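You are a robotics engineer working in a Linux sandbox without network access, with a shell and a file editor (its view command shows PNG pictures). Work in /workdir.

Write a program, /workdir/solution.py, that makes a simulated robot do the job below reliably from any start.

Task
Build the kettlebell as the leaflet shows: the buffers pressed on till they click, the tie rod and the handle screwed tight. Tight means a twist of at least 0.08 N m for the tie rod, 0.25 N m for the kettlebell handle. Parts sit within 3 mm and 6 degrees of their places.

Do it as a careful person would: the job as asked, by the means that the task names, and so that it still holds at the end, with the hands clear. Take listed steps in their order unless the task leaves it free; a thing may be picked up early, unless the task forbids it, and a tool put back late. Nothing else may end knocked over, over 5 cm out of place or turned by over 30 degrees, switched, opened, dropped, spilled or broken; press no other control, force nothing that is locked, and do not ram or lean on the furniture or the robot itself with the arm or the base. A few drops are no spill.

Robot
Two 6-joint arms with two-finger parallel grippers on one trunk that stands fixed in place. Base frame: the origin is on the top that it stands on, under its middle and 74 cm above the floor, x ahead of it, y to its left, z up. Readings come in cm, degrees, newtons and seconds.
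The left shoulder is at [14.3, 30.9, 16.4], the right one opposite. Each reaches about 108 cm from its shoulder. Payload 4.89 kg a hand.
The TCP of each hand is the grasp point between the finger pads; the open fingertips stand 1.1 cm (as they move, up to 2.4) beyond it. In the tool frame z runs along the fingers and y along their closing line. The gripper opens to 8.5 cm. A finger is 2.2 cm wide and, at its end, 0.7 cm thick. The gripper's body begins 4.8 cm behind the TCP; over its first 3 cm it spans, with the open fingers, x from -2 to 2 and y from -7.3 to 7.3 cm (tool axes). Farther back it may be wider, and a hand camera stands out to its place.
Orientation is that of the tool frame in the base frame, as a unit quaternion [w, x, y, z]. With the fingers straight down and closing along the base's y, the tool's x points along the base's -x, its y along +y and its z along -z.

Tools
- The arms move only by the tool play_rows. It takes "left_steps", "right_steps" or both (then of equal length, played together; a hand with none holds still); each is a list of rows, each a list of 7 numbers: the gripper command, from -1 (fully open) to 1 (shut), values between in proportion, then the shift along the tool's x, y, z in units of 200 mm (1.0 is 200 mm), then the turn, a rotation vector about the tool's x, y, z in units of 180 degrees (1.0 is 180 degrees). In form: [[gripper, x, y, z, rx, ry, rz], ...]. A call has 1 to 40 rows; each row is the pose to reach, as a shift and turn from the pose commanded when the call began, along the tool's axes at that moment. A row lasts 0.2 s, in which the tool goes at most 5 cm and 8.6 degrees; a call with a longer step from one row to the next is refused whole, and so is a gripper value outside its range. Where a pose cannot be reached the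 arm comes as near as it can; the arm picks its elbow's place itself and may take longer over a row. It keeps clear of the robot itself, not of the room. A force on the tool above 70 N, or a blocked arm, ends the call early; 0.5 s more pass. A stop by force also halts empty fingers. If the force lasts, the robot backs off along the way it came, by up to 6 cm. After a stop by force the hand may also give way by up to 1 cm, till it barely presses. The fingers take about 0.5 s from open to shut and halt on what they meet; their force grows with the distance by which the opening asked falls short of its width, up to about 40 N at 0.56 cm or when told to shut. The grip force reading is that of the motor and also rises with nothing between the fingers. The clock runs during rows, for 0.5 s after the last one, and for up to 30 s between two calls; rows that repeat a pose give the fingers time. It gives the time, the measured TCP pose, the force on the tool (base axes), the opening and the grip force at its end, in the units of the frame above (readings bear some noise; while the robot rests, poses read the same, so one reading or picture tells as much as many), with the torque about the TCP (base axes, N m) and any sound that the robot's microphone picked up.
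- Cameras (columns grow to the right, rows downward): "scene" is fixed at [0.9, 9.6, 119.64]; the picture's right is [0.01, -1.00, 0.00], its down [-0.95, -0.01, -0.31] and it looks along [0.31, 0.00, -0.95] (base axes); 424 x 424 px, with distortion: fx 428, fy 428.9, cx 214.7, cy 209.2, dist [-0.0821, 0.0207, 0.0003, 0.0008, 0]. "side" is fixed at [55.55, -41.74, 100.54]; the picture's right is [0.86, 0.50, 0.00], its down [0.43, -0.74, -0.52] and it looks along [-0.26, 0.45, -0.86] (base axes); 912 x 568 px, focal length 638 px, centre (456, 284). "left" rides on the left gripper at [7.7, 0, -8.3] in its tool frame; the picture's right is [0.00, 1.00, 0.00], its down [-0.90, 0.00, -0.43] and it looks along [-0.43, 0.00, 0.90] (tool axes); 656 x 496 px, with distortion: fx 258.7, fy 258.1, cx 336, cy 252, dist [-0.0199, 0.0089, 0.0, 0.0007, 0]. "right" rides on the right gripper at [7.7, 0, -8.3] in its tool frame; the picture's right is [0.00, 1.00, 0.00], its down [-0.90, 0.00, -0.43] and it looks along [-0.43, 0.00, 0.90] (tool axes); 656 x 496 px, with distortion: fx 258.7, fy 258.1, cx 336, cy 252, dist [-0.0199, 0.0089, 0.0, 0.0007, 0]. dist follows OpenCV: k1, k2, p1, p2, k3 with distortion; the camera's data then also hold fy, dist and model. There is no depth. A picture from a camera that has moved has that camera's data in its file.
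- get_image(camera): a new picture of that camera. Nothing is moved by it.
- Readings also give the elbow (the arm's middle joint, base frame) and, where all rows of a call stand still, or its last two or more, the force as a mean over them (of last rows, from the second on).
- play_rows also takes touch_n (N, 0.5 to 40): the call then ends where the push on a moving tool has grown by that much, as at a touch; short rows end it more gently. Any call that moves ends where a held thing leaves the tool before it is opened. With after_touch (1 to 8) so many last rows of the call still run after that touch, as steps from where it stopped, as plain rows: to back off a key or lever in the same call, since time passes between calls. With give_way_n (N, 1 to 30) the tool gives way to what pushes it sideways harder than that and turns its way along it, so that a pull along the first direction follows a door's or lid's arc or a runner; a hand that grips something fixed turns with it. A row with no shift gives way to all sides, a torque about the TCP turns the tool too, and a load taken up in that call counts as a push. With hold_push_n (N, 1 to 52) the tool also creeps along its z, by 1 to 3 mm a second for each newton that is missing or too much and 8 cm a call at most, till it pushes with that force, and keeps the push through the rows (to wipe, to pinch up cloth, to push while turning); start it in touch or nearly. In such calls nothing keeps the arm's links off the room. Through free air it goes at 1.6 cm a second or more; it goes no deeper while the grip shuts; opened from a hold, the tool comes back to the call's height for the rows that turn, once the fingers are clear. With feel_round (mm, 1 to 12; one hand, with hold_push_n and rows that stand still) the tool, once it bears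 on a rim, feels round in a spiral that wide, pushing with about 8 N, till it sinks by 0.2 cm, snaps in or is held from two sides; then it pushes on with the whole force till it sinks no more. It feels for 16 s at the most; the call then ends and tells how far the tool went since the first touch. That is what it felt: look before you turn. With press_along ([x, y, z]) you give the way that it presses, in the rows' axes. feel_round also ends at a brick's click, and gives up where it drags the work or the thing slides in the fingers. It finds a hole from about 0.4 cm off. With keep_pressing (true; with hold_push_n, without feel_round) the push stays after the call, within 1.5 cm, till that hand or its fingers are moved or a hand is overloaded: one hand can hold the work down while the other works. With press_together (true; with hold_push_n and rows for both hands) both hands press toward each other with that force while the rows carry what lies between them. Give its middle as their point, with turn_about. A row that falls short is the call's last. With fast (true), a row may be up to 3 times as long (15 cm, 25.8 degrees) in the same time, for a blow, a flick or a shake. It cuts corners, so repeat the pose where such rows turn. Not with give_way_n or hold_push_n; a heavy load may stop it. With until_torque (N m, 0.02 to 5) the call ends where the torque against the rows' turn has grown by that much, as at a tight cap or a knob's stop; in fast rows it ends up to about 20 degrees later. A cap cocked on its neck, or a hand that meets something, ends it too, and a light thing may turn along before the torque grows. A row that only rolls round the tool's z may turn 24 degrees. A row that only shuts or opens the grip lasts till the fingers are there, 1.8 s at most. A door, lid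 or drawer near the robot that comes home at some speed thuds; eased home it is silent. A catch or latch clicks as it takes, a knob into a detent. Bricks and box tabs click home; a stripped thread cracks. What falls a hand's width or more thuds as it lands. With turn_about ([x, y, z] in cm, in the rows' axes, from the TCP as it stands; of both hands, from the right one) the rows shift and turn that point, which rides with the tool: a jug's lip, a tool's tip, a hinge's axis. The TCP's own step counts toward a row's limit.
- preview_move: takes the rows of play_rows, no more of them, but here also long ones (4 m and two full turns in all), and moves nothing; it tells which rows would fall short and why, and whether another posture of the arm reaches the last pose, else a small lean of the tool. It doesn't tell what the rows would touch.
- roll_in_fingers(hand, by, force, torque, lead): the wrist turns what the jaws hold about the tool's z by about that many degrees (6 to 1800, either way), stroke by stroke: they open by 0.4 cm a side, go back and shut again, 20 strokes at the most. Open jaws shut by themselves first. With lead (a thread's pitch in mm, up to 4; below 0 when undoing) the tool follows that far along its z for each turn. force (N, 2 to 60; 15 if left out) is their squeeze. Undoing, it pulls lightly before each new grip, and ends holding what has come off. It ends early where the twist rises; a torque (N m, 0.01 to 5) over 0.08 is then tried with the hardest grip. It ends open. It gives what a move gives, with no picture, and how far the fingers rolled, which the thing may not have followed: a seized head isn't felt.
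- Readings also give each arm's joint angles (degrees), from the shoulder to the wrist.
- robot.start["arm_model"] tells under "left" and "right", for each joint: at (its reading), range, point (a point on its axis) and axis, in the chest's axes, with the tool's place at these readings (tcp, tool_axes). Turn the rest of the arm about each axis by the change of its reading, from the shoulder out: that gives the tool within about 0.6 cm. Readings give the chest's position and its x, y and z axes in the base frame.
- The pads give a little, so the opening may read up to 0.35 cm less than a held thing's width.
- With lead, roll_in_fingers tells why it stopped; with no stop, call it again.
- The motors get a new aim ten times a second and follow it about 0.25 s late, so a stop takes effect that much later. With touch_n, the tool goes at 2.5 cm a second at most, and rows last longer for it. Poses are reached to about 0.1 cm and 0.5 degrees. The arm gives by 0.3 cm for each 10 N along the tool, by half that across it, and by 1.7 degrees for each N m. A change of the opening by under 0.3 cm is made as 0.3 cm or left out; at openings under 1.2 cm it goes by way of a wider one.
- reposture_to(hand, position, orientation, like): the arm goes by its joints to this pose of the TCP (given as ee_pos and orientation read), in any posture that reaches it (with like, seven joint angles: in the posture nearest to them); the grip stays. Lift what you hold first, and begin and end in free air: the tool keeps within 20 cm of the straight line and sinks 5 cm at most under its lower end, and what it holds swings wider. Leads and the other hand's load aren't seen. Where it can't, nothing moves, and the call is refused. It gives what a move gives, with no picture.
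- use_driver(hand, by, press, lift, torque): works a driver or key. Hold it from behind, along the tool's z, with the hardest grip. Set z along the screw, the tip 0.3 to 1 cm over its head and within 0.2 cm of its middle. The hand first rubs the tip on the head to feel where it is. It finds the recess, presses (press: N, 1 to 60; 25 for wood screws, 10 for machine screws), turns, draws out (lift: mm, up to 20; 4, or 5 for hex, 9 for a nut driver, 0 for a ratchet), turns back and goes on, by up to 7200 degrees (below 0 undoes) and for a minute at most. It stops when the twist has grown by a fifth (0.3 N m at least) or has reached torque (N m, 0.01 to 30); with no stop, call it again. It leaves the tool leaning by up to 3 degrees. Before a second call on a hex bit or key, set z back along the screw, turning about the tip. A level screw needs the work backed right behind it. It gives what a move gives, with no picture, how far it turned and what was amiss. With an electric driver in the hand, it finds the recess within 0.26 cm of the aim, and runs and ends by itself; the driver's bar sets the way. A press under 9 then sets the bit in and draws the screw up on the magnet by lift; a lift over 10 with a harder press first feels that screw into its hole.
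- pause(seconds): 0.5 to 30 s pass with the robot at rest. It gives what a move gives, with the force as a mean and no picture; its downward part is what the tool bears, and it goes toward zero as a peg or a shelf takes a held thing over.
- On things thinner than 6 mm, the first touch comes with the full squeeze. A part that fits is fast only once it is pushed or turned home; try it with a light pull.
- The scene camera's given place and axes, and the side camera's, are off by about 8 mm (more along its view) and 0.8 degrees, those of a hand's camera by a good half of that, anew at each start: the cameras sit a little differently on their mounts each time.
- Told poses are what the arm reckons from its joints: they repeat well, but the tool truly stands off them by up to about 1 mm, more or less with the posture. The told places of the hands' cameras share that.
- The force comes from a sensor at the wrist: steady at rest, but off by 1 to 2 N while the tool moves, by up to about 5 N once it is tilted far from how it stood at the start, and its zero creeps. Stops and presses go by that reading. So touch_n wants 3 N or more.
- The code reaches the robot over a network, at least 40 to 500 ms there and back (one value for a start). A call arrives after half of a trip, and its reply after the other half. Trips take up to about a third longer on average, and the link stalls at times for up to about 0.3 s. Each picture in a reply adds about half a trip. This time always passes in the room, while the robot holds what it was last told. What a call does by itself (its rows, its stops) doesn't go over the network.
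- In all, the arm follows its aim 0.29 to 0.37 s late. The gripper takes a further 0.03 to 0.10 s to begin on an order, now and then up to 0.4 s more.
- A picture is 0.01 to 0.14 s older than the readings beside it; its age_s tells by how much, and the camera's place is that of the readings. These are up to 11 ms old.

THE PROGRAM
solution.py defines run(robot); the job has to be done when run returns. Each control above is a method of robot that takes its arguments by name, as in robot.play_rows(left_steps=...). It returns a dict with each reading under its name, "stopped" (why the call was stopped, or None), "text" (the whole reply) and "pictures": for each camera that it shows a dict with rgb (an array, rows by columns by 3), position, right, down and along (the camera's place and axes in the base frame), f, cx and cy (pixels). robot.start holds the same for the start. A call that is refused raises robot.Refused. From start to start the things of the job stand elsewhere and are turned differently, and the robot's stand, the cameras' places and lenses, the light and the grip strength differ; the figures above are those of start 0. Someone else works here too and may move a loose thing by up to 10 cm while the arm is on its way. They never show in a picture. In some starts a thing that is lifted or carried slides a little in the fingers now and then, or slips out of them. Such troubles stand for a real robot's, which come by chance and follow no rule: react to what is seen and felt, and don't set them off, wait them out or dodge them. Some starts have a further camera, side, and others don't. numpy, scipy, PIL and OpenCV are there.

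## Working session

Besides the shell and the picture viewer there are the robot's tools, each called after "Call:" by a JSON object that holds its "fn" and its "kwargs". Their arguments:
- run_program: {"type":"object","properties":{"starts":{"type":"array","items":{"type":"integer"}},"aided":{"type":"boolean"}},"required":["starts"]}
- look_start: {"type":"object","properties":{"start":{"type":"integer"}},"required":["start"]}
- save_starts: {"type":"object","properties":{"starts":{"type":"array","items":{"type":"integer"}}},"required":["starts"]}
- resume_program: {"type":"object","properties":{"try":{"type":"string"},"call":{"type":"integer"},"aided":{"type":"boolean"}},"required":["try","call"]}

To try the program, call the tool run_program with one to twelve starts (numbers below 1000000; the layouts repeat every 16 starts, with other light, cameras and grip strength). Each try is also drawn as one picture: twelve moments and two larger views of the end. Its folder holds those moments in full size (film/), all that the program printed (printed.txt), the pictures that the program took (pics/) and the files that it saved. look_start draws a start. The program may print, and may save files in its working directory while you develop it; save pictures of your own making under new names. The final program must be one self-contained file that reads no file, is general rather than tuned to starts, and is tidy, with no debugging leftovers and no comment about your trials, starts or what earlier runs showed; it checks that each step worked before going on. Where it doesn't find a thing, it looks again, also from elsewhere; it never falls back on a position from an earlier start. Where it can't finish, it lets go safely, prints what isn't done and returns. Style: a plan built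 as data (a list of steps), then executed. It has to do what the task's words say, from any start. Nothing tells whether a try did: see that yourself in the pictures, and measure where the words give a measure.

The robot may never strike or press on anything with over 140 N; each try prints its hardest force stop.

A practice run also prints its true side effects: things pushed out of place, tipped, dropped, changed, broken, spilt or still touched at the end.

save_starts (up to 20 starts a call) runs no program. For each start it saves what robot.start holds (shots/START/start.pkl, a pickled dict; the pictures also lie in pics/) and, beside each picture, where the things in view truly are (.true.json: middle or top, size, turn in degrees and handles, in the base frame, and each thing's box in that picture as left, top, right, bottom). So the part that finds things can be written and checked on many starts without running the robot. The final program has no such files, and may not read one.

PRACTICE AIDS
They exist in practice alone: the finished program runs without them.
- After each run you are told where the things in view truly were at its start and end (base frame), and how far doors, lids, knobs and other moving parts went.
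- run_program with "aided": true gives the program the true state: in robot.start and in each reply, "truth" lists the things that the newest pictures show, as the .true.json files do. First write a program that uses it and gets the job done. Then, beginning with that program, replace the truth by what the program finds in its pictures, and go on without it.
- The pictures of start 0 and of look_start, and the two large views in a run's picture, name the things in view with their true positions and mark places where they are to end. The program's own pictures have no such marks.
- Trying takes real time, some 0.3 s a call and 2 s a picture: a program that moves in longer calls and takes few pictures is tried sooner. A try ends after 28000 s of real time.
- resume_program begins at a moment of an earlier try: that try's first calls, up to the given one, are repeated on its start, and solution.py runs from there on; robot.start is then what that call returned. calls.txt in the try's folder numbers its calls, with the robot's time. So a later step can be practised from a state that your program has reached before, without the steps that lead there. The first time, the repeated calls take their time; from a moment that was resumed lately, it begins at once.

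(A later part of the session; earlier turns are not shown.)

```bash
cd /workdir && sed -n 1,420p src/p4.py
```

```text
# ---------------------------------------------------------------- the job

@dataclass(frozen=True)
class Manner:
    """How a kind of part is handled; heights are those of the fingertips on the upright part."""
    count: int
    tip: float       # the height at which it is held
    width: float     # between the fingers
    play: float      # they open by this much more to take it,
    release: float   # and by this much more to leave it in the assembly
    seat: float      # the height of its foot in the assembly
    entry: float     # from this far over its seat on, it may touch
    hover: float     # it is held this far over its seat, and this far aside, to look at the seat
    aside: float
    across: tuple = ()   # the heights at which it is taken across when it lies
    faces: tuple = ()    # the heights of pairs of faces by which it can be taken when it lies


MANNERS = {
    SHELL: Manner(1, 8.7, 4.39, 2.0, 1.6, 5.9, 3.6, 13.8, 9),
    CARRIER: Manner(1, 3.3, 2.6, 2.4, 1.4, 2.4, 2.2, 9.0, 8),
    HANDLE: Manner(1, 8.2, 2.55, 2.2, 2.4, 15.75, 1.5, 4.0, 0, faces=((-0.05, 3.0), (8.47, 11.03))),
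    ROD: Manner(1, 11.0, 1.47, 2.5, 1.0, 2.1, 6.0, 11.0, 3, across=(10.5,)),
    BUFFER: Manner(6, 0.27, 2.3, 2.2, 1.1, 9.3, 0.7, 5.5, 0, across=(0.7,), faces=((0, 1.14),)),
    WEIGHT: Manner(6, 5.4, 3.38, 2.2, 0.6, 2.4, 8.0, 10.6, 2, across=(4.8, 5.9, 1.0), faces=((0, 7.42),)),
}
TABLE = np.array([[-6, -60], [62, 68]])
CARRY_HEIGHT, BAR_OPENING = 11.0, 5.0
BLOCK = beads(*(((x, y, 1), (x, y, 4.2), 1.1) for x in (-1.3, 0, 1.3) for y in (-1.3, 0, 1.3)))
PITCH, ROD_TWIST, HANDLE_TWIST = 0.15, 0.14, 0.42

SURVEY = {"right": ((36, -8, 0), (36, -38, 0), (28, -22, 90), (18, -14, 0), (15, -4, -90), (18, 16, 60),
                    (28, 22, 120)),
          "left": ((36, 40, 0), (34, 38, 70), (32, 24, -90), (22, -4, 20), (32, 32, 140))}
SECOND_LOOKS = ((34, -14), (16, 36), (42, 46), (14, -28), (10, 12), (44, -42), (44, 14))
GAUGING = ((120, 4, 21), (60, 6, 30), (0, 3, 21), (-60, 9, 24), (-100, 4, 21), (-30, -4, 28))


def lowest_corner(R, width):
    """The height of the fingertips' lowest corner over the TCP."""
    return min((R @ [x, 0, fingertip(width)])[2] for x in (-1.1, 1.1))


def pinch(width, yaw, tilt=0):
    """A tool pose whose pads are on the z axis and reach down to the origin."""
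    R = downward(0 * Z, yaw, tilt).R
    pad = R @ [-0.5 * np.clip(tilt / 30, -1, 1), 0, fingertip(width) - 0.7]
    return Pose((-pad[0], -pad[1], -lowest_corner(R, width)), R)


def top_grip(kind, yaw, tilt=0):
    """The tool's pose on an upright part, in the part's frame."""
    return pinch(MANNERS[kind].width, yaw, tilt).raised(MANNERS[kind].tip)


@dataclass
class Grip:
    """The tool's pose in a loose part's frame; the straighter it is, the lower its rank."""
    thing: Thing
    pose: Pose
    width: float
    rank: int

    @property
    def tool(self):
        return self.thing.pose @ self.pose

    def opening(self, snug):
        return min(self.width + MANNERS[self.thing.kind].play / (1 + snug), FULL_OPENING)


def grips_on(thing):
    kind, axis, tilts = thing.kind, thing.pose.R[:, 2], range(-45, 46, 15)
    manner = MANNERS[kind]
    if abs(axis[2]) > 0.7:
        footing = Pose() if axis[2] > 0 else kind.flip
        poses = (footing @ top_grip(kind, yaw, tilt) for yaw in range(0, 360, 15) for tilt in tilts)
        return [Grip(thing, pose, manner.width, round(180 - pose.lean)) for pose in poses]
    side, grips = unit(np.cross(Z, axis)), []
    holds = [(z, manner.width, 0) for z in manner.across]
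    holds += [(np.mean(faces), np.ptp(faces), 90) for faces in manner.faces]
    for (z, width, yaw), half, tilt in itertools.product(holds, (0, 180), tilts):
        frame = Pose(thing.pose @ (z * Z), np.transpose([axis, side, np.cross(axis, side)]))
        reach = min(1.4, frame.p[2] - 0.3)
        pose = thing.pose.inverse() @ frame @ pinch(width, yaw + half, tilt).raised(-reach)
        rank = 150 + 10 * z + abs(tilt) if yaw else 180 - pose.lean + 100 * (z != manner.across[0])
        grips.append(Grip(thing, pose, width, round(rank)))
    return grips


def ready(thing):
    """Whether a held part can go on to the assembly as it is held."""
    tool = thing.pose.inverse()
    if thing.kind is HANDLE:
        return tool.lean > 150 or tool.p[2] < 5
    return 180 - tool.lean < (65 if thing.kind is ROD else 8)


def approach(pose, rise=CARRY_HEIGHT):
    """Tool poses on the way along its own axis, from this much higher to the pose."""
    way = unit(pose.R[:, 2] - Z * max(0, pose.R[2, 2] + 0.7) * 2)
    return [pose.shifted(share * way * rise / way[2]) for share in (1, 0.6, 0.3, 0)]


def gaze(point, yaw, tilt, roll, distance):
    """A tool pose from which the camera has a point in the clear part of its picture."""
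    R = downward(point, yaw, tilt).R @ about(2, roll)
    return Pose(point - R @ [7.7 - 0.14 * distance, 0, distance - 8.3], R)


class Job:
    def __init__(self, robot):
        self.robot, self.arms = robot, Arms(robot)
        self.mover = Mover(self.arms, self.obstacles)
        self.mounts, self.gauged = {}, set()
        self.base = self.block = None
        self.loose, self.held, self.built = [], {}, []
        self.phantoms = []   # places where a part was not found again
        self.misses = []     # tool poses at which a grip failed

    # ------------------------------------------------------------ what is known

    def count(self, kind):
        return sum(part.kind is kind for part in self.built)

    def filled(self, kind, seat):
        return any(part.kind is kind and length((part.pose.p - seat)[:2]) < 1 for part in self.built)

    def over_base(self, thing):
        return length((thing.middle - self.base.p)[:2]) < BASE.radius

    def missing(self, kind):
        known = (*self.loose, *self.held.values(), *self.built)
        return MANNERS[kind].count - sum(thing.kind is kind for thing in known)

    def lost(self):
        return [kind for kind in MANNERS if self.missing(kind)]

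    def obstacles(self, ignore=()):
        groups = [thing.balls for thing in self.loose if thing not in ignore]
        if self.base and BASE not in ignore:
            groups += [placed(balls, self.base) for balls in (BASE.body, *(part.balls for part in self.built))]
        if self.block and ROD not in ignore:
            groups.append(placed(BLOCK, self.block))
        return np.vstack([NO_BALLS, *groups])

    def assembly(self):
        """The base with what has been built into it, as a kind of its own."""
        if self.count(SHELL):
            lift = MANNERS[SHELL].seat * Z
            return replace(SHELL, core=SHELL.core + lift, outline=moved(SHELL.outline, lift))
        if not self.count(CARRIER):
            return BASE
        tops = [moved(top, seat + MANNERS[kind].seat * Z) for seat in SEATS
                for kind, top in [(BUFFER, BUFFER_TOP) if self.filled(BUFFER, seat) else
                                  (WEIGHT, WEIGHT_TOP) if self.filled(WEIGHT, seat) else (CARRIER, HOLE)]]
        return replace(BASE, rests=((Pose(), 360),), core=girdle(7.3, 6, 0, 8)[:, :3],
                       outline=joined(BOWL, moved(TUBE_TOP, MANNERS[CARRIER].seat * Z), *tops))

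    def on_assembly(self, view):
        """A view without what the assembly's own weights, the held part and loose parts hide."""
        weights = [placed(part.balls[:-1], self.base) for part in self.built if part.kind is WEIGHT]
        load = placed(self.mover.load[view.hand], view.tools[view.hand])
        return view.behind(np.vstack([load, self.obstacles([BASE]), *weights]))

    def hold(self, hand, thing):
        self.held[hand], self.mover.load[hand] = thing, thing.balls

    def unhold(self, hand):
        self.mover.load[hand] = NO_BALLS
        return self.held.pop(hand)

    def tool_for(self, hand, pose):
        """The tool's pose that gives the held part this pose."""
        return pose @ self.held[hand].pose.inverse()

    def height(self, hand, seat):
        """How far the held part stands over its seat."""
        return (self.arms.pose(hand) @ self.held[hand].pose).p[2] - seat.p[2]

    # ------------------------------------------------------------ looking

    def look(self, hand):
        arms, picture = self.arms, self.robot.get_image(camera=hand)["pictures"][hand]
        tools = {each: arms.pose(each) for each in HANDS}
        axes = Rotation.from_matrix(np.transpose([picture[axis] for axis in ("right", "down", "along")]))
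        self.mounts.setdefault(hand, tools[hand].inverse() @ Pose(picture["position"], axes.as_matrix()))
        robot = [self.mover.balls(each, arms.joints(each), max(arms.opening(each), 0.1))[0] for each in HANDS]
        return View(picture, hand, tools, self.mounts).behind(np.vstack([MAST, *robot]))

    def looks(self, hand, poses):
        """Pictures from those of the poses that the hand can get to."""
        return [self.look(hand) for pose in poses if self.mover.enter([Way(hand, [pose], 0, None)])]

    def looks_at(self, point, height=28):
        """Pictures of a place from up to three sides."""
        views = []
        for side in (-120, 0, 120):
            way = self.mover.enter(
                self.mover.way(hand, [downward((*(point[:2] + shift * heading(yaw)[:2]), height), yaw)],
                               cost=abs(shift) / 3)
                for hand in HANDS if hand not in self.held
                for yaw in range(side - 40, side + 41, 20) for shift in (2, -8, -16))
            if way:
                views.append(self.look(way.hand))
        return views

    def find_base(self, views, low=TABLE[0], high=TABLE[1]):
        found = search(views, self.assembly(), low, high, 3)
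        pose, sure = max(found, key=lambda each: each[1], default=(None, 0))
        if sure < 0.3:
            return False
        self.base = pose
        return True

    def gauge(self, hand):
        """Finds out how a camera truly sits, from pictures of the base."""
        side = 1 if hand == "right" else -1
        for _ in range(3):
            views = self.looks(hand, [downward(self.base.p + ahead * heading(side * yaw) + z * Z, side * yaw)
                                      for yaw, ahead, z in GAUGING])
            if len(views) >= 4:
                mount, base, counts = calibrated(views, self.mounts[hand], BASE.outline, self.base)
                if np.all(counts[:, 1] > 0.65 * counts[:, 0]):
                    self.mounts[hand], self.base = mount, base
                    self.gauged.add(hand)
                    return
            self.find_base(self.looks_at(self.base.p, 36))
        raise Setback(f"the {hand} camera could not be gauged")

    def has_room(self, thing):
        """Whether a thing that was seen can truly be there."""
        cores, aloft = thing.balls * [1, 1, 1, 0], thing.middle[2] > 4
        solids = np.vstack([self.obstacles([BASE, ROD] if thing.kind is ROD else [BASE]),
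                            *self.mover.fixed.values()])
        assembly = self.obstacles([ROD, *self.loose]) * [1, 1, 1, 0.5 if aloft else 1]
        return (ball_gaps(cores[None], np.vstack([solids, assembly]))[0] > 0
                and self.mover.room.gaps(cores[None]).min() > 0 and (aloft or not self.over_base(thing)))

    def accept(self, views, kind, found, least):
        """Takes the surest of these finds for the missing parts of a kind."""
        scored = [(sure - 0.15 * sum(length(pose @ kind.middle - place) < 1.5 for place in self.phantoms), pose)
                  for pose, sure in found]
        for pose in leading((each for each in scored if each[0] > least), None):
            if self.missing(kind) and self.has_room(Thing(kind, pose)):
                self.loose.append(Thing(kind, right_way_round(views, kind, pose)))
                if kind is ROD and pose.lean < 10 and pose.p[2] < 1:
                    self.block = pose

    def scan(self, views, low=TABLE[0], high=TABLE[1], rests=slice(None)):
        """Finds missing parts on the table, between two corners."""
        for kind in self.lost():
            clear = [view.behind(self.obstacles([ROD])) for view in views]
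            self.accept(clear, kind, search(clear, kind, low, high, 2 * self.missing(kind) + 3, rests), 0.41)

    def scan_aloft(self, views, low, high):
        """Finds missing parts that have fallen on the assembly or on other things."""
        clear = [view.behind(self.obstacles([ROD]) * [1, 1, 1, 0.8]) for view in views]
        for seat in SEATS + MANNERS[WEIGHT].seat * Z:
            if self.count(CARRIER) and self.missing(WEIGHT) and not self.filled(WEIGHT, seat):
                if fit(views, WEIGHT_TOP, self.base @ Pose(seat), (0.1, 0.1, 0, 0, 0, 0), (2, 1.5))[1] > 0.5:
                    self.built.append(Thing(WEIGHT, Pose(seat)))
        for pitches in ((0,), (90, 60, 30)):
            for kind in self.lost():
                self.accept(clear, kind, search_aloft(clear, kind, low, high, pitches, self.has_room), 0.45)

    def survey(self):
        """Looks over the whole table, from more and more places while parts are missing."""
        views, self.loose, self.mover.floor = [], [], Mover.HIGH_FLOOR
        for hand in ("right", "left"):
            if hand not in self.held:
                self.arms.jaws(hand, FULL_OPENING)
                views += self.looks(hand, [downward((x, y, 36), yaw) for x, y, yaw in SURVEY[hand]])
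            if hand not in self.gauged:
                if not self.base and not self.find_base(views):
                    raise Setback("the base was not seen")
                self.gauge(hand)
            corner = bench_corner(views)
            if corner is not None:
                self.mover.room = Room(corner, 0)
        self.find_base(views, self.base.p[:2] - 13, self.base.p[:2] + 13)
        self.scan(views, rests=slice(1))
        self.scan(views, rests=slice(1, None))
        for point in map(np.array, SECOND_LOOKS):
            if self.lost():
                self.scan(self.looks_at(point), point - 16, point + 16)
        self.mover.floor = CARRY_HEIGHT - 1

    def look_round(self, point):
        """Looks anew round a place where something is amiss, and then everywhere if need be."""
        low, high = point[:2] - 14, point[:2] + 14
        views = self.looks_at(point)
        if length((point - self.base.p)[:2]) < 10:
            self.find_base(views, low, high)
        self.loose = [thing for thing in self.loose if np.abs(thing.middle - point)[:2].max() > 13]
        self.scan(views, low, high)
        self.scan(views, low - 12, high + 12)
        if self.lost():
            self.scan_aloft(self.looks_at(self.base.p), self.base.p[:2] - 10, self.base.p[:2] + 10)
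        if self.lost():
            self.survey()
            self.scan_aloft(views, low, high)

    def measure(self, view, thing, thorough):
        """Measures a loose part near where it was last seen; returns whether it is there."""
        turns = thing.kind is CARRIER or abs(thing.pose.R[2, 2]) < 0.7
        pose, sure = settle([view], thing.kind, thing.pose, (1, 1, 0, 0, 0, 8 * turns), thorough)
        if sure > 0.35:
            thing.pose = pose
        return sure > 0.35

    def refind(self, hand, thing):
        view, expected = self.look(hand).behind(self.obstacles([thing, ROD])), thing.middle
        if not self.measure(view, thing, thorough=True):
            self.phantoms.append(expected)
            raise Setback(f"the {thing.kind.name} is not where it was", expected)
        seen, thing.pose = thing.pose, right_way_round([view], thing.kind, thing.pose)
        if thing.pose is not seen or length(thing.middle - expected) > 0.8:
            raise Setback(f"the {thing.kind.name} lies otherwise than was thought")

    def refind_base(self, view):
        turns = not self.count(SHELL)
        pose, sure = fit([view], self.assembly().outline, self.base, (0.3, 0.3, 0, 0, 0, 2 * turns))
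        if sure < 0.35:
            raise Setback("the base is not where it was", self.base.p)
        self.base = pose

    def measure_grip(self, hand, views, offset=0 * Z):
        """Measures how a part sits in the fingers; it can slide between the pads and pivot there."""
        thing, pads = self.held[hand], Pose(1.5 * Z)

        def grip(x):
            return nudged(pads, x) @ pads.inverse() @ thing.pose

        def trace(view, x):
            return view.trace(thing.kind.outline, view.tools[hand].shifted(offset) @ grip(x))

        spin = 2 * (thing.kind in (CARRIER, HANDLE))
        near = adjust(views, trace, (0.15, 0.05, 0.15, 0.5, 1.5, spin), (4, 3, 2, 1.5))
        far = adjust(views, trace, (0.6, 0.05, 0.6, 0.5, 6, spin), (20, 14, 9, 6, 4, 3, 2, 1.5))
        x, counts = far if support(far[1]) > support(near[1]) + 0.1 else near
        if support(counts) < 0.2:
            raise Setback(f"the {thing.kind.name} is not seen in the fingers")
        self.hold(hand, Thing(thing.kind, grip(x)))

    # ------------------------------------------------------------ taking and putting down

    def ways_to_take(self, things, snug, ignore=()):
        """The ways to grip one of these parts, in groups from the straightest on."""
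        def way(hand, grip):
            if not any(np.less(grip.tool.gap(miss), (1.5, 25)).all() for miss in self.misses):
                return self.mover.way(hand, approach(grip.tool), grip.opening(snug), [grip.thing, *ignore],
                                      purpose=grip, snug=snug)

        grips = sorted((grip for thing in things for grip in grips_on(thing)), key=lambda grip: grip.rank)
        for _, group in itertools.groupby(grips, key=lambda grip: grip.rank):
            yield itertools.starmap(way, itertools.product(HANDS, group))

    def in_the_way(self, things):
        """The loose parts without which one of these could be taken."""
        for thing in things:
            others = [other for other in self.loose if other is not thing and other.kind is not ROD]
            for other in sorted(others, key=lambda other: ball_gaps(other.balls[None], thing.balls)[0])[:3]:
                if any(map(any, self.ways_to_take([thing], True, [other]))):
                    yield other

    def pick(self, things):
        """Takes one of these parts; returns the hand, or None where none can be got at."""
        for snug in (False, True):
            for ways in map(best_of, self.ways_to_take(things, snug)):
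                way = self.mover.enter(ways)
                if way:
                    self.take(way.hand, way.purpose, snug)
                    return way.hand
                self.misses += [way.purpose.tool for way in ways]
        return None

    def take(self, hand, grip, snug):
        arms, thing = self.arms, grip.thing
        arms.jaws(hand, grip.opening(snug))
        self.refind(hand, thing)
        above, *_, at = approach(grip.tool)
        arms.move(hand, above)
        if arms.line(hand, at, step=2, touch_n=5):
            self.misses.append(at)
            arms.line(hand, above)
            raise Setback(f"the fingers met something at the {thing.kind.name}", thing.middle)
        self.measure(self.look(hand).behind(self.obstacles([thing, ROD])), thing, thorough=False)
        arms.jaws(hand, 0)
        if abs(arms.opening(hand) - grip.width) > 0.55:
            self.misses.append(at)
            arms.jaws(hand, grip.opening(snug))
            arms.line(hand, above, step=2.5)
            raise Setback(f"the fingers missed the {thing.kind.name}", thing.middle)
        pose, held_at = arms.pose(hand).inverse() @ thing.pose, grip.pose.p * Z
        self.loose.remove(thing)
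        self.hold(hand, Thing(thing.kind, pose.shifted((grip.pose.inverse() @ held_at - pose @ held_at) * Y)))
        arms.move(hand, above, step=2.5)

    def ways_to_shove(self, thing):
        """The ways for shut fingers to push a part on the table to where it has more room."""
        others, balls = self.obstacles([thing]), thing.balls
        for ahead in heading(np.arange(0, 360, 15)):
            room = ball_gaps(np.array([balls + [*far * ahead, 0] for far in (0, 2, 4, 6)]), others)
            if room.min() < min(room[0], 0) - 0.3 or length((thing.middle + 6 * ahead - self.base.p)[:2]) < 9:
                continue
            behind = np.max((thing.middle - balls[:, :3]) @ ahead + balls[:, 3]) + 1.3
            place = (thing.middle - behind * ahead) * [1, 1, 0] + 0.3 * Z
            for yaw, tilt, far in itertools.product(range(0, 360, 30), range(-45, 46, 15), (3.5, 6.5)):
                start = pinch(0, bearing(ahead) + yaw, tilt).shifted(place)
                end = start.shifted(far * ahead)
                poses = [*approach(start), start.toward(end, 0.5), *approach(end)[::-1]]
                for hand in HANDS:
                    yield self.mover.way(hand, poses, 0.1, [thing], purpose=thing, snug=True,
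                                         cost=abs(tilt) / 30 - far - min(room[-1], 3))

    def shove(self, things):
        """Pushes one of these hemmed-in parts out into the open, if that can be done."""
```

```bash
cd /workdir && sed -n 421,810p src/p4.py; cat dev/hook.py
```

```text
        way = next(filter(None, (self.mover.enter(self.ways_to_shove(thing)) for thing in things)), None)
        if way:
            arms, hand = self.arms, way.hand
            arms.jaws(hand, 0)
            if not arms.line(hand, way.poses[3], step=2, touch_n=5):
                arms.line(hand, way.poses[5], step=0.5, touch_n=15, free=False)
            arms.move(hand, approach(arms.aim[hand])[0], step=2.5)
            arms.jaws(hand, FULL_OPENING)
            self.look_round(way.purpose.middle)
        return way

    def free_spots(self, kind, near, wanted):
        """Places on the table with room for a part; the best are roomy, near, in the middle
        of the table and away from the wanted parts."""
        spots = table_grid((14, -54), (48, 52), 4).reshape(-1, 3)
        size = {WEIGHT: 4.5, ROD: 8}.get(kind, kind.radius)
        room = ball_gaps(np.c_[spots + 3 * Z, np.full(len(spots), size)][:, None], self.obstacles())
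        cost = length((spots - near)[:, :2]) / 15 - room.clip(max=5) + (24 - spots[:, 0]).clip(0)
        for thing in wanted:
            cost += (12 + size - length(spots - thing.middle)).clip(0)
        return spots[room > 0][np.argsort(cost[room > 0])][:20:2]

    def awkwardness(self, thing):
        """Up to 2 for a part that could not be taken straight where it is."""
        groups = itertools.islice(self.ways_to_take([thing], False), 2)
        return next((k for k, ways in enumerate(groups) if any(ways)), 2)

    def ways_to_put(self, hand, rest, opening, wanted):
        """The ways to bring the held part to this rest on the table, or the tie rod into its block."""
        kind, grip = self.held[hand].kind, self.held[hand].pose.inverse()
        level = 0 if abs(grip.R[2, 1]) > 0.7 else -bearing(grip.R[:, 1])
        to_block = kind is ROD and rest.lean < 10
        spots = [self.block.p] if to_block else self.free_spots(kind, self.arms.pose(hand).p, wanted)
        centred = rest.shifted(-(rest @ kind.middle) * [1, 1, 0])
        for spot, yaw, roll in itertools.product(spots, range(0, 360, 30), (0, 180)):
            part = upright(spot, yaw) @ centred @ upright(0 * Z, level + roll)
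            tool = part @ grip
            drop = max(0, 0.2 - tool.p[2] - lowest_corner(tool.R, self.arms.opening(hand)))
            tool = tool.raised(drop)
            way = self.mover.way(hand, [tool.raised(CARRY_HEIGHT), tool, *approach(tool)[::-1]], opening,
                                 [ROD] if to_block else [], purpose=Thing(kind, part))
            if way and drop < 0.8:
                yield replace(way, merit=way.merit - 5 * self.awkwardness(way.purpose))

    def put_down(self, hand, wanted=()):
        """Sets the held part down, upright if that can be done."""
        arms, kind = self.arms, self.held[hand].kind
        opening = min(arms.opening(hand) + MANNERS[kind].play, FULL_OPENING)
        ways = (self.mover.enter(self.ways_to_put(hand, rest, opening, wanted)) for rest, _ in kind.rests)
        way = next(filter(None, ways), None)
        if way is None:
            raise Setback(f"there is no place to put the {kind.name} down")
        tool = way.poses[1]
        arms.move(hand, tool.raised(6 if kind is ROD else 2), step=2.5)
        arms.line(hand, tool.raised(-0.15), step=0.3, touch_n=4, free=False)
        arms.jaws(hand, opening)
        self.unhold(hand)
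        self.loose.append(way.purpose)
        arms.move(hand, way.poses[-1], step=2.5)

    def fetch(self, kind):
        """Returns a hand that holds such a part. What has to be taken askew, or is in the way,
        is first set down at a better place."""
        for _ in range(8):
            for hand, held in list(self.held.items()):
                if held.kind is kind and ready(held):
                    return hand
                self.put_down(hand, [thing for thing in self.loose if thing.kind is kind is not held.kind])
            things = [thing for thing in self.loose if thing.kind is kind]
            things = list(filter(self.over_base, things)) or things
            if not things:
                raise Setback(f"no {kind.name} is in sight", self.base.p)
            if not (self.pick(things) or self.pick(list(self.in_the_way(things))) or self.shove(things)):
                self.misses.clear()
                raise Setback(f"the {kind.name} is out of reach", things[0].middle)
        raise Setback(f"the {kind.name} cannot be taken from above")

    # ------------------------------------------------------------ building in

    def bring(self, kind, foot, yaws, mark=None):
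        """Fetches a part and holds it over its seat, with the fingers at one of these yaws on the
        base. A mark is the outline round the seat that the part has to meet. Returns hand and seat."""
        manner, hand = MANNERS[kind], self.fetch(kind)
        grip = self.held[hand].pose.inverse()
        spin = 0 if kind is CARRIER else bearing(grip.R[:, 1])

        def way_in(yaw):
            tool = self.base @ upright(foot, yaw - spin) @ grip
            above = tool.raised(manner.hover)
            poses = [above.shifted(manner.aside * np.cross(tool.R[:, 1], Z)), above, tool]
            return self.mover.way(hand, poses, manner.width + manner.release, [BASE], purpose=yaw - spin)

        way = self.mover.enter(map(way_in, yaws))
        if way is None:
            raise Stuck(f"the seat of the {kind.name} is out of reach")
        view = self.look(hand)
        self.refind_base(self.on_assembly(view))
        base = self.base
        if mark:
            pose, sure = fit([self.on_assembly(view)], mark, base, (0.1, 0.1, 0, 0, 0, 0), (3, 2, 1.5))
            base = pose if sure > 0.3 and pose.gap(base)[0] < 0.3 else base
        self.measure_grip(hand, [view])
        seat = base @ upright(foot, way.purpose)
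        self.arms.move(hand, self.tool_for(hand, seat.raised(manner.hover)))
        return hand, seat

    def feel_round(self, hand, force):
        down = (-Z @ self.arms.aim[hand].R).tolist()
        self.arms.play(hand, [self.arms.aim[hand]] * 2, hold_push_n=force, feel_round=4, press_along=down)

    def lower(self, hand, seat, force, tolerance):
        """Lowers the held part till it rests on its seat, feeling round where it catches."""
        arms, kind = self.arms, self.held[hand].kind
        entry = seat.raised(MANNERS[kind].entry + 0.6)
        for _ in range(3):
            arms.move(hand, self.tool_for(hand, entry), step=2.5)
            self.measure_grip(hand, [self.look(hand)])
            arms.move(hand, self.tool_for(hand, entry))
            touched = arms.line(hand, self.tool_for(hand, seat.raised(-0.8)), step=0.4, touch_n=force, free=False)
            if touched and self.height(hand, seat) > tolerance:
                self.feel_round(hand, force + 4)
            if touched and abs(self.height(hand, seat)) <= tolerance:
                return
        raise Setback(f"the {kind.name} does not go into its seat")

    def let_go(self, hand, foot, yaw=0):
        """Leaves the held part in the assembly."""
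        kind = self.held[hand].kind
        self.arms.jaws(hand, MANNERS[kind].width + MANNERS[kind].release)
        self.unhold(hand)
        self.built.append(Thing(kind, upright(foot, yaw)))

    def insert(self, kind, foot, yaws, force, tolerance, mark=None):
        hand, seat = self.bring(kind, foot, yaws, mark)
        self.lower(hand, seat, force, tolerance)
        self.let_go(hand, foot)
        self.arms.move(hand, approach(self.arms.aim[hand], 7)[0], step=2.5)

    def insert_carrier(self):
        self.insert(CARRIER, MANNERS[CARRIER].seat * Z, range(0, 360, 60), 6, 0.35)

    def insert_weight(self, k):
        lift = MANNERS[WEIGHT].seat * Z
        holes = joined(*(moved(HOLE, seat) for seat in SEATS if not self.filled(WEIGHT, seat)), TUBE_TOP)
        if not self.filled(WEIGHT, SEATS[k]):
            self.insert(WEIGHT, SEATS[k] + lift, (60 * k, 60 * k + 180), 6, 0.45, moved(holes, lift))

    def insert_rod(self):
        tube = moved(TUBE_TOP, MANNERS[CARRIER].seat * Z)
        self.insert(ROD, MANNERS[ROD].seat * Z, range(0, 360, 30), 5, 0.5, tube)

    def close_shell(self):
        self.insert(SHELL, MANNERS[SHELL].seat * Z, range(0, 360, 30), 10, 0.35)

    def press(self, hand):
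        """Pushes down harder and harder, till a click; returns whether it came."""
        arms = self.arms
        start, resting = arms.aim[hand], arms.force(hand)[2]
        for depth in np.arange(0.7, 3.6, 0.3):
            arms.line(hand, start.raised(-depth), step=0.3, free=False)
            if arms.heard("snap", "click") or arms.force(hand)[2] - resting > 50:
                break
        clicked = arms.heard("snap", "click")
        arms.line(hand, start, free=False)
        return clicked

    def press_buffer(self, k):
        arms, foot = self.arms, SEATS[k] + MANNERS[BUFFER].seat * Z
        pin = moved(WEIGHT_TOP, SEATS[k] + MANNERS[WEIGHT].seat * Z)
        hand, seat = self.bring(BUFFER, foot, (60 * k, 60 * k + 180), pin)
        self.lower(hand, seat, 4, 0.42)
        clicked = arms.heard("snap", "click") or self.press(hand)
        self.let_go(hand, foot)
        arms.rise(hand, 7)
        if not clicked:
            arms.jaws(hand, 0)
            top = downward(seat.p + (1.2 + fingertip(0)) * Z, arms.pose(hand).yaw - 180)
            arms.move(hand, top.raised(1.5))
            arms.line(hand, top.raised(-0.5), step=0.2, touch_n=4, free=False)
            clicked = self.press(hand)
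            arms.rise(hand, 7)
        if not clicked:
            raise Stuck("a buffer did not click")

    def screw_rod(self):
        arms, manner, rod = self.arms, MANNERS[ROD], self.built[-1]
        opening = manner.width + manner.play
        way = self.mover.enter(
            self.mover.way(hand, [tool.raised(7), tool], opening, [BASE], cost=abs(joints[5] if joints is not None else 0) / 60)
            for hand in HANDS for yaw in range(0, 360, 30)
            for tool in [self.base @ rod.pose @ top_grip(ROD, yaw)] for joints in [joints_for(hand, tool)])
        if way is None:
            raise Stuck("the tie rod is out of reach")
        hand = way.hand
        arms.jaws(hand, opening)
        arms.move(hand, way.poses[1], step=2, touch_n=5)
        for _ in range(6):
            arms.reading = self.robot.roll_in_fingers(hand=hand, by=1080, force=15, torque=ROD_TWIST, lead=10 * PITCH)
            arms.reset_aim(hand)
            if "rose to the torque" in arms.reading["text"]:
                break
        else:
            raise Stuck("the tie rod does not get tight")
        rod.pose = Pose(1.2 * Z)
        arms.jaws(hand, opening)
        arms.rise(hand, 7)

    def meeting(self, giver, x, y, z, yaw, end):
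        """The giver's way to a place where the other hand can take the handle's top bar, or None."""
        mover, boss, bar = self.mover, self.held[giver].pose.inverse(), top_grip(HANDLE, end)
        offer = Pose((x, y, z), about(2, yaw + 180 * (giver == "right")) @ about(0, 45))
        ways = [mover.way(hand, approach(offer @ grip, 7), BAR_OPENING, purpose=grip)
                for hand, grip in ((giver, boss), (OTHER[giver], bar))]
        if not all(ways):
            return None
        giving, taking = (mover.balls(way.hand, joints_for(way.hand, way.poses[-1]), BAR_OPENING) for way in ways)
        if ball_gaps(giving, taking[0])[0] < 1:
            return None
        return mover.way(giver, [offer @ boss], cost=z / 10 - sum(way.merit for way in ways), purpose=ways)

    def hand_over(self, giver):
        """Passes the handle, held by its boss, to the other hand, which takes its top bar."""
        arms, mover, taker = self.arms, self.mover, OTHER[giver]
        places = itertools.product((28, 38), range(-30, 31, 12), (14, 24), (-30, 0, 30), (0, 180))
        arms.jaws(taker, BAR_OPENING)
        for way in best_of(self.meeting(giver, *place) for place in places):
            giving, taking = way.purpose
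            if mover.enter([way]) and mover.enter([taking], past=True):
                break
        else:
            raise Stuck("the hands cannot meet")
        self.measure_grip(giver, [self.look(giver), self.look(taker)])
        above, *_, at = approach(arms.pose(giver) @ self.held[giver].pose @ taking.purpose, 7)
        arms.move(taker, above)
        arms.move(taker, at, step=2, touch_n=5)
        arms.jaws(taker, 0)
        if abs(arms.opening(taker) - MANNERS[HANDLE].width) > 0.45:
            raise Setback("the fingers missed the handle's bar")
        arms.jaws(giver, BAR_OPENING)
        self.unhold(giver)
        self.hold(taker, Thing(HANDLE, taking.purpose.inverse()))
        arms.move(giver, giving.poses[0], step=2.5)
        return taker

    def watch(self, hand, point, facing):
        """Pictures of a point under the other hand, from both sides of a direction."""
        mover, views = self.mover, []
        for side in (-1, 1):
            ways = (mover.way(hand, [gaze(point, facing + side * swing, tilt, roll, 25)])
                    for swing in (25, 45) for tilt in (-50, -40) for roll in (0, 90, 180, 270))
            if mover.enter(ways, past=True):
                views.append(self.look(hand))
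        if not views:
            raise Setback("the handle cannot be watched")
        return views

    def swing(self, hand, angle, step, **options):
        """Turns the tool about the tie rod, following the thread."""
        start = Pose(self.base.p).inverse() @ self.arms.aim[hand]
        angles = np.linspace(0, angle, math.ceil(abs(angle) / step) + 1)[1:]
        poses = [upright(self.base.p + PITCH * each / 360 * Z, each) @ start for each in angles]
        return self.arms.play(hand, poses, free=False, **options)

    def begin_stroke(self, hand, grip, yaws, height):
        """Goes over the handle's seat, to a yaw from which half a turn is free; returns that seat."""
        def stroke(yaw):
            seat = upright(self.base.p + MANNERS[HANDLE].seat * Z, yaw)
            poses = [seat.raised(height), *(seat @ upright(0 * Z, -angle) for angle in (0, 90, 180))]
            return self.mover.way(hand, [pose @ grip for pose in poses], BAR_OPENING, [BASE], purpose=seat)

        way = self.mover.enter(map(stroke, yaws))
        if way is None:
            raise Stuck("the seat of the handle is out of reach")
        return way.purpose

    def start_handle(self):
        arms, manner = self.arms, MANNERS[HANDLE]
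        hand = self.fetch(HANDLE)
        if self.held[hand].pose.lean < 150:
            hand = self.hand_over(hand)
        facing = bearing(self.base.p - SHOULDER * MIRROR[OTHER[hand]])
        yaws = facing + np.array([70, 90, 110, 250, 270, 290])
        yaw = self.begin_stroke(hand, self.held[hand].pose.inverse(), yaws, manner.hover).yaw
        self.refind_base(self.on_assembly(self.look(hand)))
        seat = upright(self.base.p + manner.seat * Z, yaw)
        arms.move(hand, self.tool_for(hand, seat.raised(manner.hover)))
        views = self.watch(OTHER[hand], self.base.p + 21 * Z, facing)
        seen, _ = fit(views, self.assembly().outline, self.base, (0.2, 0.2, 0.1, 0, 0, 0))
        self.measure_grip(hand, views, seen.p - self.base.p)
        arms.move(hand, self.tool_for(hand, seat.raised(manner.entry + 0.5)))
        arms.line(hand, self.tool_for(hand, seat), step=0.25, touch_n=5, free=False)
        if self.height(hand, seat) > 0.95:
            self.feel_round(hand, 8)
        if self.height(hand, seat) > 0.95:
            arms.rise(hand, 3)
            raise Setback("the handle does not find the thread")
        self.swing(hand, -180, 6, hold_push_n=5)
        self.let_go(hand, manner.seat * Z, arms.pose(hand).yaw - self.base.yaw)
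        arms.rise(hand, 7)

    def twist_handle(self, hand):
        """One stroke from above the handle; returns whether it has come tight."""
        arms, manner, handle = self.arms, MANNERS[HANDLE], self.built[-1]
        grip, yaw = top_grip(HANDLE, 0).raised(0.3), (self.base @ handle.pose).yaw
        seat = self.begin_stroke(hand, grip, (yaw, yaw + 180), 7)
        arms.move(hand, seat @ grip, step=2, touch_n=8)
        resting = arms.torque(hand)[2]
        arms.jaws(hand, 0)
        if abs(arms.opening(hand) - manner.width) > 0.45:
            raise Setback("the fingers missed the handle's bar")
        if self.swing(hand, -180, 6, until_torque=0.25):
            for _ in range(12):
                if arms.torque(hand)[2] - resting > HANDLE_TWIST:
                    break
                self.swing(hand, -3, 1.5)
        tight = arms.torque(hand)[2] - resting > HANDLE_TWIST
        arms.jaws(hand, manner.width + manner.release)
        handle.pose = upright(handle.pose.p, arms.pose(hand).yaw - self.base.yaw)
        arms.rise(hand, 7)
        return tight

    def tighten_handle(self):
        hand = min(HANDS, key=lambda hand: length((self.arms.pose(hand).p - self.base.p)[:2]))
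        if not any(self.twist_handle(hand) for _ in range(16)):
            raise Stuck("the handle does not get tight")

    # ------------------------------------------------------------ when things go wrong

    def recover(self, place):
        """Brings the hands back into the open and, if something is amiss at a place, looks there."""
        arms = self.arms
        for hand in HANDS:
            if hand in self.held and arms.opening(hand) < 0.8:
                self.unhold(hand)
                place = arms.pose(hand).p
            if hand not in self.held and arms.grip[hand] == 1:
                arms.jaws(hand, min(arms.opening(hand) + 1.5, FULL_OPENING))
            if self.mover.slack(hand, arms.joints(hand))[0, -2:].min() < 0:
                arms.line(hand, approach(arms.aim[hand], 8)[0], step=2.5)
        for hand, thing in list(self.held.items()):
            if thing.kind not in (ROD, HANDLE):
                self.put_down(hand)
        if place is not None:
            self.look_round(place)

    def attempt(self, action, *arguments):
        setback = None
        for _ in range(10):
            try:
                if setback:
                    self.recover(setback.place)
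                return action(self, *arguments)
            except Setback as caught:
                setback = caught
                print("Trying again:", caught)
        raise Stuck(str(setback))

    def withdraw(self):
        for hand in HANDS:
            if hand in self.held:
                self.put_down(hand)


PLAN = [
    ("find the parts", Job.survey),
    ("put the carrier into the base", Job.insert_carrier),
    *[(f"put weight {k + 1} into the carrier", Job.insert_weight, k) for k in range(6)],
    *[(f"press buffer {k + 1} on its weight", Job.press_buffer, k) for k in range(6)],
    ("stand the tie rod in the carrier", Job.insert_rod),
    ("screw the tie rod tight", Job.screw_rod),
    ("put on the top shell", Job.close_shell),
    ("start the handle on the thread", Job.start_handle),
    ("screw the handle tight", Job.tighten_handle),
]


def run(robot):
    job = Job(robot)
    for done, (_, *step) in enumerate(PLAN):
        try:
            job.attempt(*step)
        except Stuck as reason:
            print(f"Stopped: {reason}. Not done: " + "; ".join(name for name, *_ in PLAN[done:]))
            break
    else:
        print("The kettlebell is built.")
    job.withdraw()


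# ---- DEV HOOK
import pickle, traceback, time, os
np.set_printoptions(precision=2, suppress=True, linewidth=220)
_LOG = open("log.txt", "w", buffering=1)
_S = {"n": 0, "v": 0, "job": None, "depth": 0}
def _log(*a): print("  " * _S["depth"], *a, file=_LOG, sep="")
def _f(x):
    if isinstance(x, Pose): return f"<{x.p} yaw {x.yaw:.1f} lean {x.lean:.1f}>"
    if isinstance(x, Thing): return f"{x.kind.name}{_f(x.pose)}"
    if isinstance(x, Kind): return x.name
    if isinstance(x, Grip): return f"{_f(x.thing)} rank {x.rank}"
    if isinstance(x, View): return x.name
    if isinstance(x, (list, tuple)): return "[" + ", ".join(map(_f, x[:6])) + "]"
    if isinstance(x, float): return f"{x:.2f}"
    if isinstance(x, Way): return f"way {x.hand} {_f(x.poses[0])} m{x.merit:.1f}"
    if callable(x): return "f"
    if isinstance(x, np.ndarray) and x.size > 14: return "arr"
    return str(x).replace("\n", "")
class _Robot:
    def __init__(s, r): s.r, s.start, s.Refused = r, r.start, r.Refused
    def __getattr__(s, name):
        def call(**k):
            _S["n"] += 1
            r = getattr(s.r, name)(**k)
            if name == "get_image":
                _S["pic"] = r["pictures"][k["camera"]]; _S["truth"] = r.get("truth"); return r
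            if name == "preview_move":
                if "fall short" in r["text"]: _log(f"#{_S['n']} PREVIEW ", r["text"][:200])
                return r
            h = k.get("hand") or ("left" if "left_steps" in k else "right")
            w, *xyz = r[h + "_orientation"]; P = Pose(r[h + "_ee_pos"], Rotation.from_quat([*xyz, w]).as_matrix())
            o = {a: b for a, b in k.items() if not a.endswith(("_steps", "along"))}
            heard = [l for l in r["text"].splitlines() if l.startswith("heard")]
            _log(f"#{_S['n']} t{r['t']:.0f} {h[0].upper()} {len(k.get(h + '_steps', []))}r {o or ''} {P.p} y{wrap(P.yaw - 180):.1f} l{180 - P.lean:.1f} w{r[h + '_width']} F{np.array(r[h + '_force']).round(1)} T{np.array(r[h + '_torque'])} {(r['stopped'] or '')[:70]} {heard or ''}")
            if name != "play_rows" or "feel_round" in k: _log("   TEXT ", " | ".join(l for l in r["text"].splitlines() if not l.startswith(("left_", "right_", "chest", "t:")))[:400])
            return r
        return call
_settle = settle
def settle(views, kind, guess, *a):
    q = _S.get("quiet"); _S["quiet"] = True; r = _settle(views, kind, guess, *a); _S["quiet"] = q
    if not q: _log(f"settle {(r[0].p - guess.p)} {r[1]:.2f}")
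    return r
def _wrap(owner, name, after=None):
    f = getattr(owner, name) if owner else globals()[name]
    def g(*a, **k):
        _log(f"> {name} " + " ".join(map(_f, a[1 if owner else 2:])))
        _S["depth"] += 1; t = time.process_time()
        try:
            r = f(*a, **k)
            extra = after(*a) if after else ""
            if r is not None or extra or time.process_time() - t > 3: _log(f"= {_f(r) if r is not None else ''} {extra} ({time.process_time() - t:.1f}s)")
            return r
        except Exception as e:
            _log(f"! {type(e).__name__} {e}"); raise
        finally: _S["depth"] -= 1
    if owner: setattr(owner, name, g)
    else: globals()[name] = g
_look = Job.look
def _plain(job):
    P = lambda p: None if p is None else (p.p, p.R)
    return dict(base=P(job.base), block=P(job.block), room=(job.mover.room.corner, job.mover.room.doubt), floor=job.mover.floor,
                loose=[(t.kind.name, P(t.pose)) for t in job.loose], built=[(t.kind.name, P(t.pose)) for t in job.built],
                held={h: (t.kind.name, P(t.pose)) for h, t in job.held.items()}, mounts={h: P(m) for h, m in job.mounts.items()})
def _look2(self, hand):
    v = _look(self, hand); _S["v"] += 1; v.name = f"v{_S['v']}"
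    _log(f"#{_S['n']} LOOK {v.name} {hand}")
    read = {k: x for k, x in self.arms.reading.items() if k != "pictures"}
    pickle.dump(dict(pic=_S["pic"], hand=hand, read=read, state=_plain(self), truth=_S["truth"], call=_S["n"]), open(v.name + ".pkl", "wb"))
    return v
Job.look = _look2
_adjust = adjust
def adjust(views, trace, spread, spans):
    x, c = _adjust(views, trace, spread, spans)
    if not _S.get("quiet"): _log(f"adjust x{x} sup {support(c):.2f} n{c.sum(0)}")
    return x, c
_search = search
def search(views, kind, *a, **k):
    _S["quiet"] = True; r = _search(views, kind, *a, **k); _S["quiet"] = False
    _log(f"search {kind.name} ", " ".join(f"{p.p[:2].round(1)}{s:.2f}" for p, s in r if s > 0.2)); return r
_aloft = search_aloft
def search_aloft(views, kind, *a, **k):
    _S["quiet"] = True; r = _aloft(views, kind, *a, **k); _S["quiet"] = False
    _log(f"aloft {kind.name} ", " ".join(f"{(p @ kind.middle).round(1)}l{p.lean:.0f}:{s:.2f}" for p, s in r if s > 0.25)); return r
for _n, _a in dict(scan_aloft=lambda j, *a: "missing " + _f(j.lost()), survey=None, gauge=lambda j, *a: _f(j.base), scan=lambda j, *a: "missing " + _f([k for k in MANNERS if j.missing(k)]), look_round=None,
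                   refind=lambda j, v, t, *a: _f(t), refind_base=lambda j, *a: _f(j.base), measure_grip=lambda j, h, *a: _f(j.held[h]),
                   take=None, shove=None, put_down=None, bring=None, lower=lambda j, h, s, *a: f"height {j.height(h, s):.2f}", let_go=None, press=None, hand_over=None,
                   watch=None, recover=None, withdraw=None, looks_at=None, **globals().get("_MORE", {})).items():
    if hasattr(Job, _n): _wrap(Job, _n, _a)
_travel = Mover.travel
def _travel2(self, hand, target, then=(), past=False):
    try: _travel(self, hand, target, then, past)
    except NoWay as e:
        _log(f"NoWay {hand} {_f(target)} {e}"); raise
Mover.travel = _travel2
_attempt = Job.attempt
def _attempt2(self, action, *a):
    _log(f"===== {action.__name__} {a if len(str(a)) < 9 else ''} call {_S['n']}")
    pickle.dump((_plain(self), self.arms.grip), open(f"state{_S['n']}.pkl", "wb"))
    return _attempt(self, action, *a)
Job.attempt = _attempt2
_run = run
def run(robot):
    t = time.process_time()
    try: _run(_Robot(robot))
    except Exception:
        _log(traceback.format_exc()); print("CRASH", traceback.format_exc()[-700:])
    print(f"calls {_S['n']} cpu {time.process_time() - t:.0f}")
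```

```bash
cd /workdir/dev && ls && cat u12.py resume.py x_drop.py x_cfg.py off.py ed.py dig.py
```

```text
_res.py
a.png
b.png
c.png
c1.py
dig.py
e1.py
e10.py
e2.py
e3.py
e4.py
e5.py
e6.py
e7.py
e8.py
e9.py
ed.py
f1.txt
f2.txt
fake.py
hands.png
hook.py
kin_check.py
lay.py
lay0.pkl
lay1.pkl
lay10.pkl
lay11.pkl
lay12.pkl
lay13.pkl
lay14.pkl
lay15.pkl
lay2.pkl
lay3.pkl
lay4.pkl
lay5.pkl
lay6.pkl
lay7.pkl
lay8.pkl
lay9.pkl
leaf0.png
lib0.py
m1.py
m10.py
m2.py
m3.py
m4.py
m5.py
m6.py
m7.py
m8.py
m9.py
m9l.npy
m9r.npy
mounts.pkl
o1.txt
o2.txt
off.py
resume.py
rnd.py
s1.py
scenes.png
sides.png
src_v1
t1.py
t10.py
t11.py
t12.py
t13.py
t14.py
t15.py
t2.py
t3.py
t4.py
t5.py
t6.py
t7.py
t8.py
t9.py
u1.py
u10.py
u11.py
u12.py
u2.py
u3.py
u4.py
u5.py
u6.py
u7.py
u8.py
u9.py
view.py
vis0.py
x_cfg.py
x_drop.py
from off import *
import off
al=off.search_aloft
def sa(v,k,*a):
    t=time.time();r=al(v,k,*a);print('  aloft',a[2]," ".join(f"{(p @ k.middle).round(1)}l{p.lean:.0f}:{s:.2f}" for p, s in r if s > 0.25),'%.0fs'%(time.time()-t));return r
off.search_aloft=sa
for ns in ((3,4,5),(8,9,10),(13,14,15)):
    J=[job_at('021',n) for n in ns];job=J[0][0];V=[v for _,v in J];print(ns,job.missing(WEIGHT))
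    if ns[0]==3: job.built.pop()
    job.scan_aloft(V,job.base.p[:2]-10,job.base.p[:2]+10);print([(t.middle.round(1),round(t.pose.lean)) for t in job.loose if job.over_base(t)],len(job.built))
"""resume.py RUN STEPNAME_REGEX [extra.py]: builds a solution.py that goes on from that step of a run."""
import sys,glob,re,pickle,base64,subprocess
d=glob.glob(f'/workdir/runs/{sys.argv[1]}*')[0]
steps=[l for l in open(d+'/log.txt') if l.startswith('=====')]
i=next(k for k,l in enumerate(steps) if re.search(sys.argv[2],l));call=int(steps[i].split()[-1])
blob=base64.b64encode(open(f'{d}/state{call}.pkl','rb').read()).decode()
open('/workdir/dev/_res.py','w').write(f'''
import base64
_init = Job.__init__
def _init2(job, robot):
    _init(job, robot)
    s, grip = pickle.loads(base64.b64decode("{blob}")); K = {{k.name: k for k in MANNERS}}; P = lambda p: p and Pose(*p)
    job.base, job.block = P(s["base"]), P(s["block"]); job.mover.room = Room(*s["room"]); job.mover.floor = s["floor"]
    job.loose = [Thing(K[k], P(p)) for k, p in s["loose"]]; job.built = [Thing(K[k], P(p)) for k, p in s["built"]]
    job.mounts.update({{h: P(m) for h, m in s["mounts"].items()}}); job.gauged = set(HANDS); job.arms.grip = grip
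Job.__init__ = _init2
PLAN = PLAN[{i}:]
''')
subprocess.run(['/workdir/mk.sh','dev/hook.py','dev/_res.py',*['dev/'+f for f in sys.argv[3:]]],check=True)
print('try',d.split('/')[-1],'call',call,steps[i])

# drop test: lets parts fall over the assembly and photographs the outcome
def _drop(job, kind, where, z):
    hand = job.fetch(kind)
    grip = job.held[hand].pose.inverse()
    job.mover.enter(job.mover.way(hand, [upright(job.base.p + where + z * Z, yaw) @ grip], 5, [BASE]) for yaw in range(0, 360, 30))
    job.arms.jaws(hand, 7); job.unhold(hand); job.robot.pause(seconds=2)
    job.arms.rise(hand, 8)
    job.looks_at(job.base.p)
PLAN = [("d", _drop, WEIGHT, np.array(w), 13) for w in _WHERE]
_WHERE=[(0,5,0),(-3,-3,0),(4,-4,0)]
import sys,glob,pickle,time;sys.path.insert(0,'/workdir/dev')
exec(''.join(open(f'/workdir/src/{p}.py').read() for p in('p1','p2','p3','p4')))
from lay import things
from view import sheet
np.set_printoptions(precision=3,suppress=True,linewidth=200)
def rd_pose(r,h):
    w,*xyz=r[h+'_orientation'];return Pose(r[h+'_ee_pos'],Rotation.from_quat([*xyz,w]).as_matrix())
def cam_pose(p): return Pose(p['position'],Rotation.from_matrix(np.c_[p['right'],p['down'],p['along']]).as_matrix())
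NOM=Pose((7.68,0,-8.31),turn([0,-25.49,0])@about(2,90))
def mkview(f,mounts,hand=None):
    d=pickle.load(open(f,'rb'));r=d['read'];h=hand or d['hand']
    tools={k:rd_pose(r,k) for k in HANDS}
    scr=np.vstack([MAST]+[arm_balls(k,np.delete(r[k+'_joint angles'],2),np.vstack([PALM,finger_balls(r[k+'_width'])]))[0] for k in HANDS])
    v=View(d['pic'],h,tools,mounts).behind(scr);v.name=f.split('/')[-1][:-4];v.read=r;v.pic=d['pic'];return v
def survey(s):
    run=f'/workdir/runs/{"015" if s<8 else "016"}_start{s}';mounts={h:NOM for h in HANDS}
    return {v.name:v for v in (mkview(f,mounts) for f in sorted(glob.glob(run+'/[rl]*.pkl')))},mounts
def show(v,items,g=1.2,zoom=1,centre=None,half=100,mask=False):
    im=v.image
    if mask: im=im.copy();m=cv2.resize((v.depth<1e5).astype(np.uint8),None,fx=4,fy=4,interpolation=0)[:496,:656]>0;im[m,0]+=60
    o=np.zeros(2) if centre is None else v.project(v.camera.inverse()@np.array(centre,float))[0]-half
    size=(int(656*zoom),int(496*zoom)) if centre is None else (int(2*half*zoom),)*2
    im=cv2.warpAffine(im,np.array([[zoom,0,-o[0]*zoom],[0,zoom,-o[1]*zoom]],float),size,flags=cv2.INTER_CUBIC)
    im=(255*np.clip(im[:,:,::-1]/255*g,0,1)**0.7).astype(np.uint8).copy()
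    for outline,pose in items:
        px,n,seen=v.trace(outline,pose);off,found=v.edges(px,n,1.5)
        for q,ok in zip((px[seen]-o)*zoom,(found&(abs(off)<.8))[seen]): cv2.circle(im,(int(round(q[0])),int(round(q[1]))),1 if zoom>1.5 else 0,(0,255,0) if ok else (0,0,255),-1)
    cv2.putText(im,getattr(v,'name',''),(3,14),0,0.5,(0,255,255),1)
    return im
def cal(s):
    V,M=survey(s)
    for h,(p,R) in pickle.load(open('/workdir/dev/mounts.pkl','rb'))[s].items(): M[h]=Pose(p,R)
    return V,M
NAMES={'base':'kettlebell base','carrier':'weight carrier','weight':'steel weight','buffer':'rubber buffer','tie rod':'tie rod','shell':'top shell','handle':'handle'}
KINDS={k.name:k for k in MANNERS}
def job_at(run,n):
    """The job as it was when view n was taken, and the view."""
    run=glob.glob(f'/workdir/runs/{run}*')[0];d=pickle.load(open(f'{run}/v{n}.pkl','rb'));s=d['state']
    class R: start=d['read']
    job=Job(R);P=lambda p:p and Pose(*p)
    job.base,job.block=P(s['base']),P(s['block']);job.mover.room=Room(*s['room']);job.mover.floor=s['floor']
    job.loose=[Thing(KINDS[k],P(p)) for k,p in s['loose']];job.built=[Thing(KINDS[k],P(p)) for k,p in s['built']]
    for h,(k,p) in s['held'].items(): job.hold(h,Thing(KINDS[k],P(p)))
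    job.mounts.update({h:P(m) for h,m in s['mounts'].items()})
    return job,mkview(f'{run}/v{n}.pkl',job.mounts)
def edit(f,*pairs):
    f='/workdir/'+f;s=open(f).read()
    for a,b in pairs:
        assert a in s,a
        s=s.replace(a,b)
    open(f,'w').write(s)
def swap(f,a,b,new):
    f='/workdir/'+f;s=open(f).read();i=s.index(a);j=s.index(b,i);open(f,'w').write(s[:i]+new+s[j:])
import sys,re,glob
for run in sys.argv[1:]:
  for d in sorted(glob.glob(f'/workdir/runs/{run}*')):
    L=open(d+'/log.txt').read().split('\n');print('##',d.split('/')[-1]);step='';fn=[];hs=[];cl=[];kind=''
    for i,l in enumerate(L):
        s=l.strip()
        if s.startswith('====='): step=' '.join(s.split()[1:-2]).replace(',)',')').replace(' ()','')
        m=re.match(r'=\s+height (\S+)',s)
        if m: hs.append(m[1])
        if 'snap' in s and s.startswith('#'):
            F=lambda x:re.search(r'F\[.*?(\S+)\s*\]',x)[1];cl.append(F(L[i-1]) if 'F[' in L[i-1] else '?')
        if s.startswith('#') and ('left the tool' in s or 'feel_round' in s or 'blocked' in s or '70 N' in s or ('heard' in s and 'snap' not in s)): print('  ',step,re.sub(r' F\[.*T\[.*?\]','',s)[:150].replace('stopped in ','').replace('the held thing left the tool; the comman','LEFT'))
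        if s.startswith('TEXT') and 'roll' not in L[i-1] and 'lead' not in L[i-1]: print('      ',s[5:260])
        if s.startswith('!') and not L[i-1].strip().startswith('!') and 'left the tool' not in s: print('  ',step,s[:100],'| after',[re.match(r'#\d+',x.strip())[0] for x in L[:i] if x.strip().startswith('#')][-1])
        if s.startswith('> look_round') or s=='> survey' and step!='survey': print('     ',s[:60])
    print('   heights',' '.join(hs),'| before click',' '.join(cl),'| noway',sum('NoWay' in l for l in L),'| survey calls',next((l.split()[-1] for l in L if 'insert_carrier' in l),None))
```

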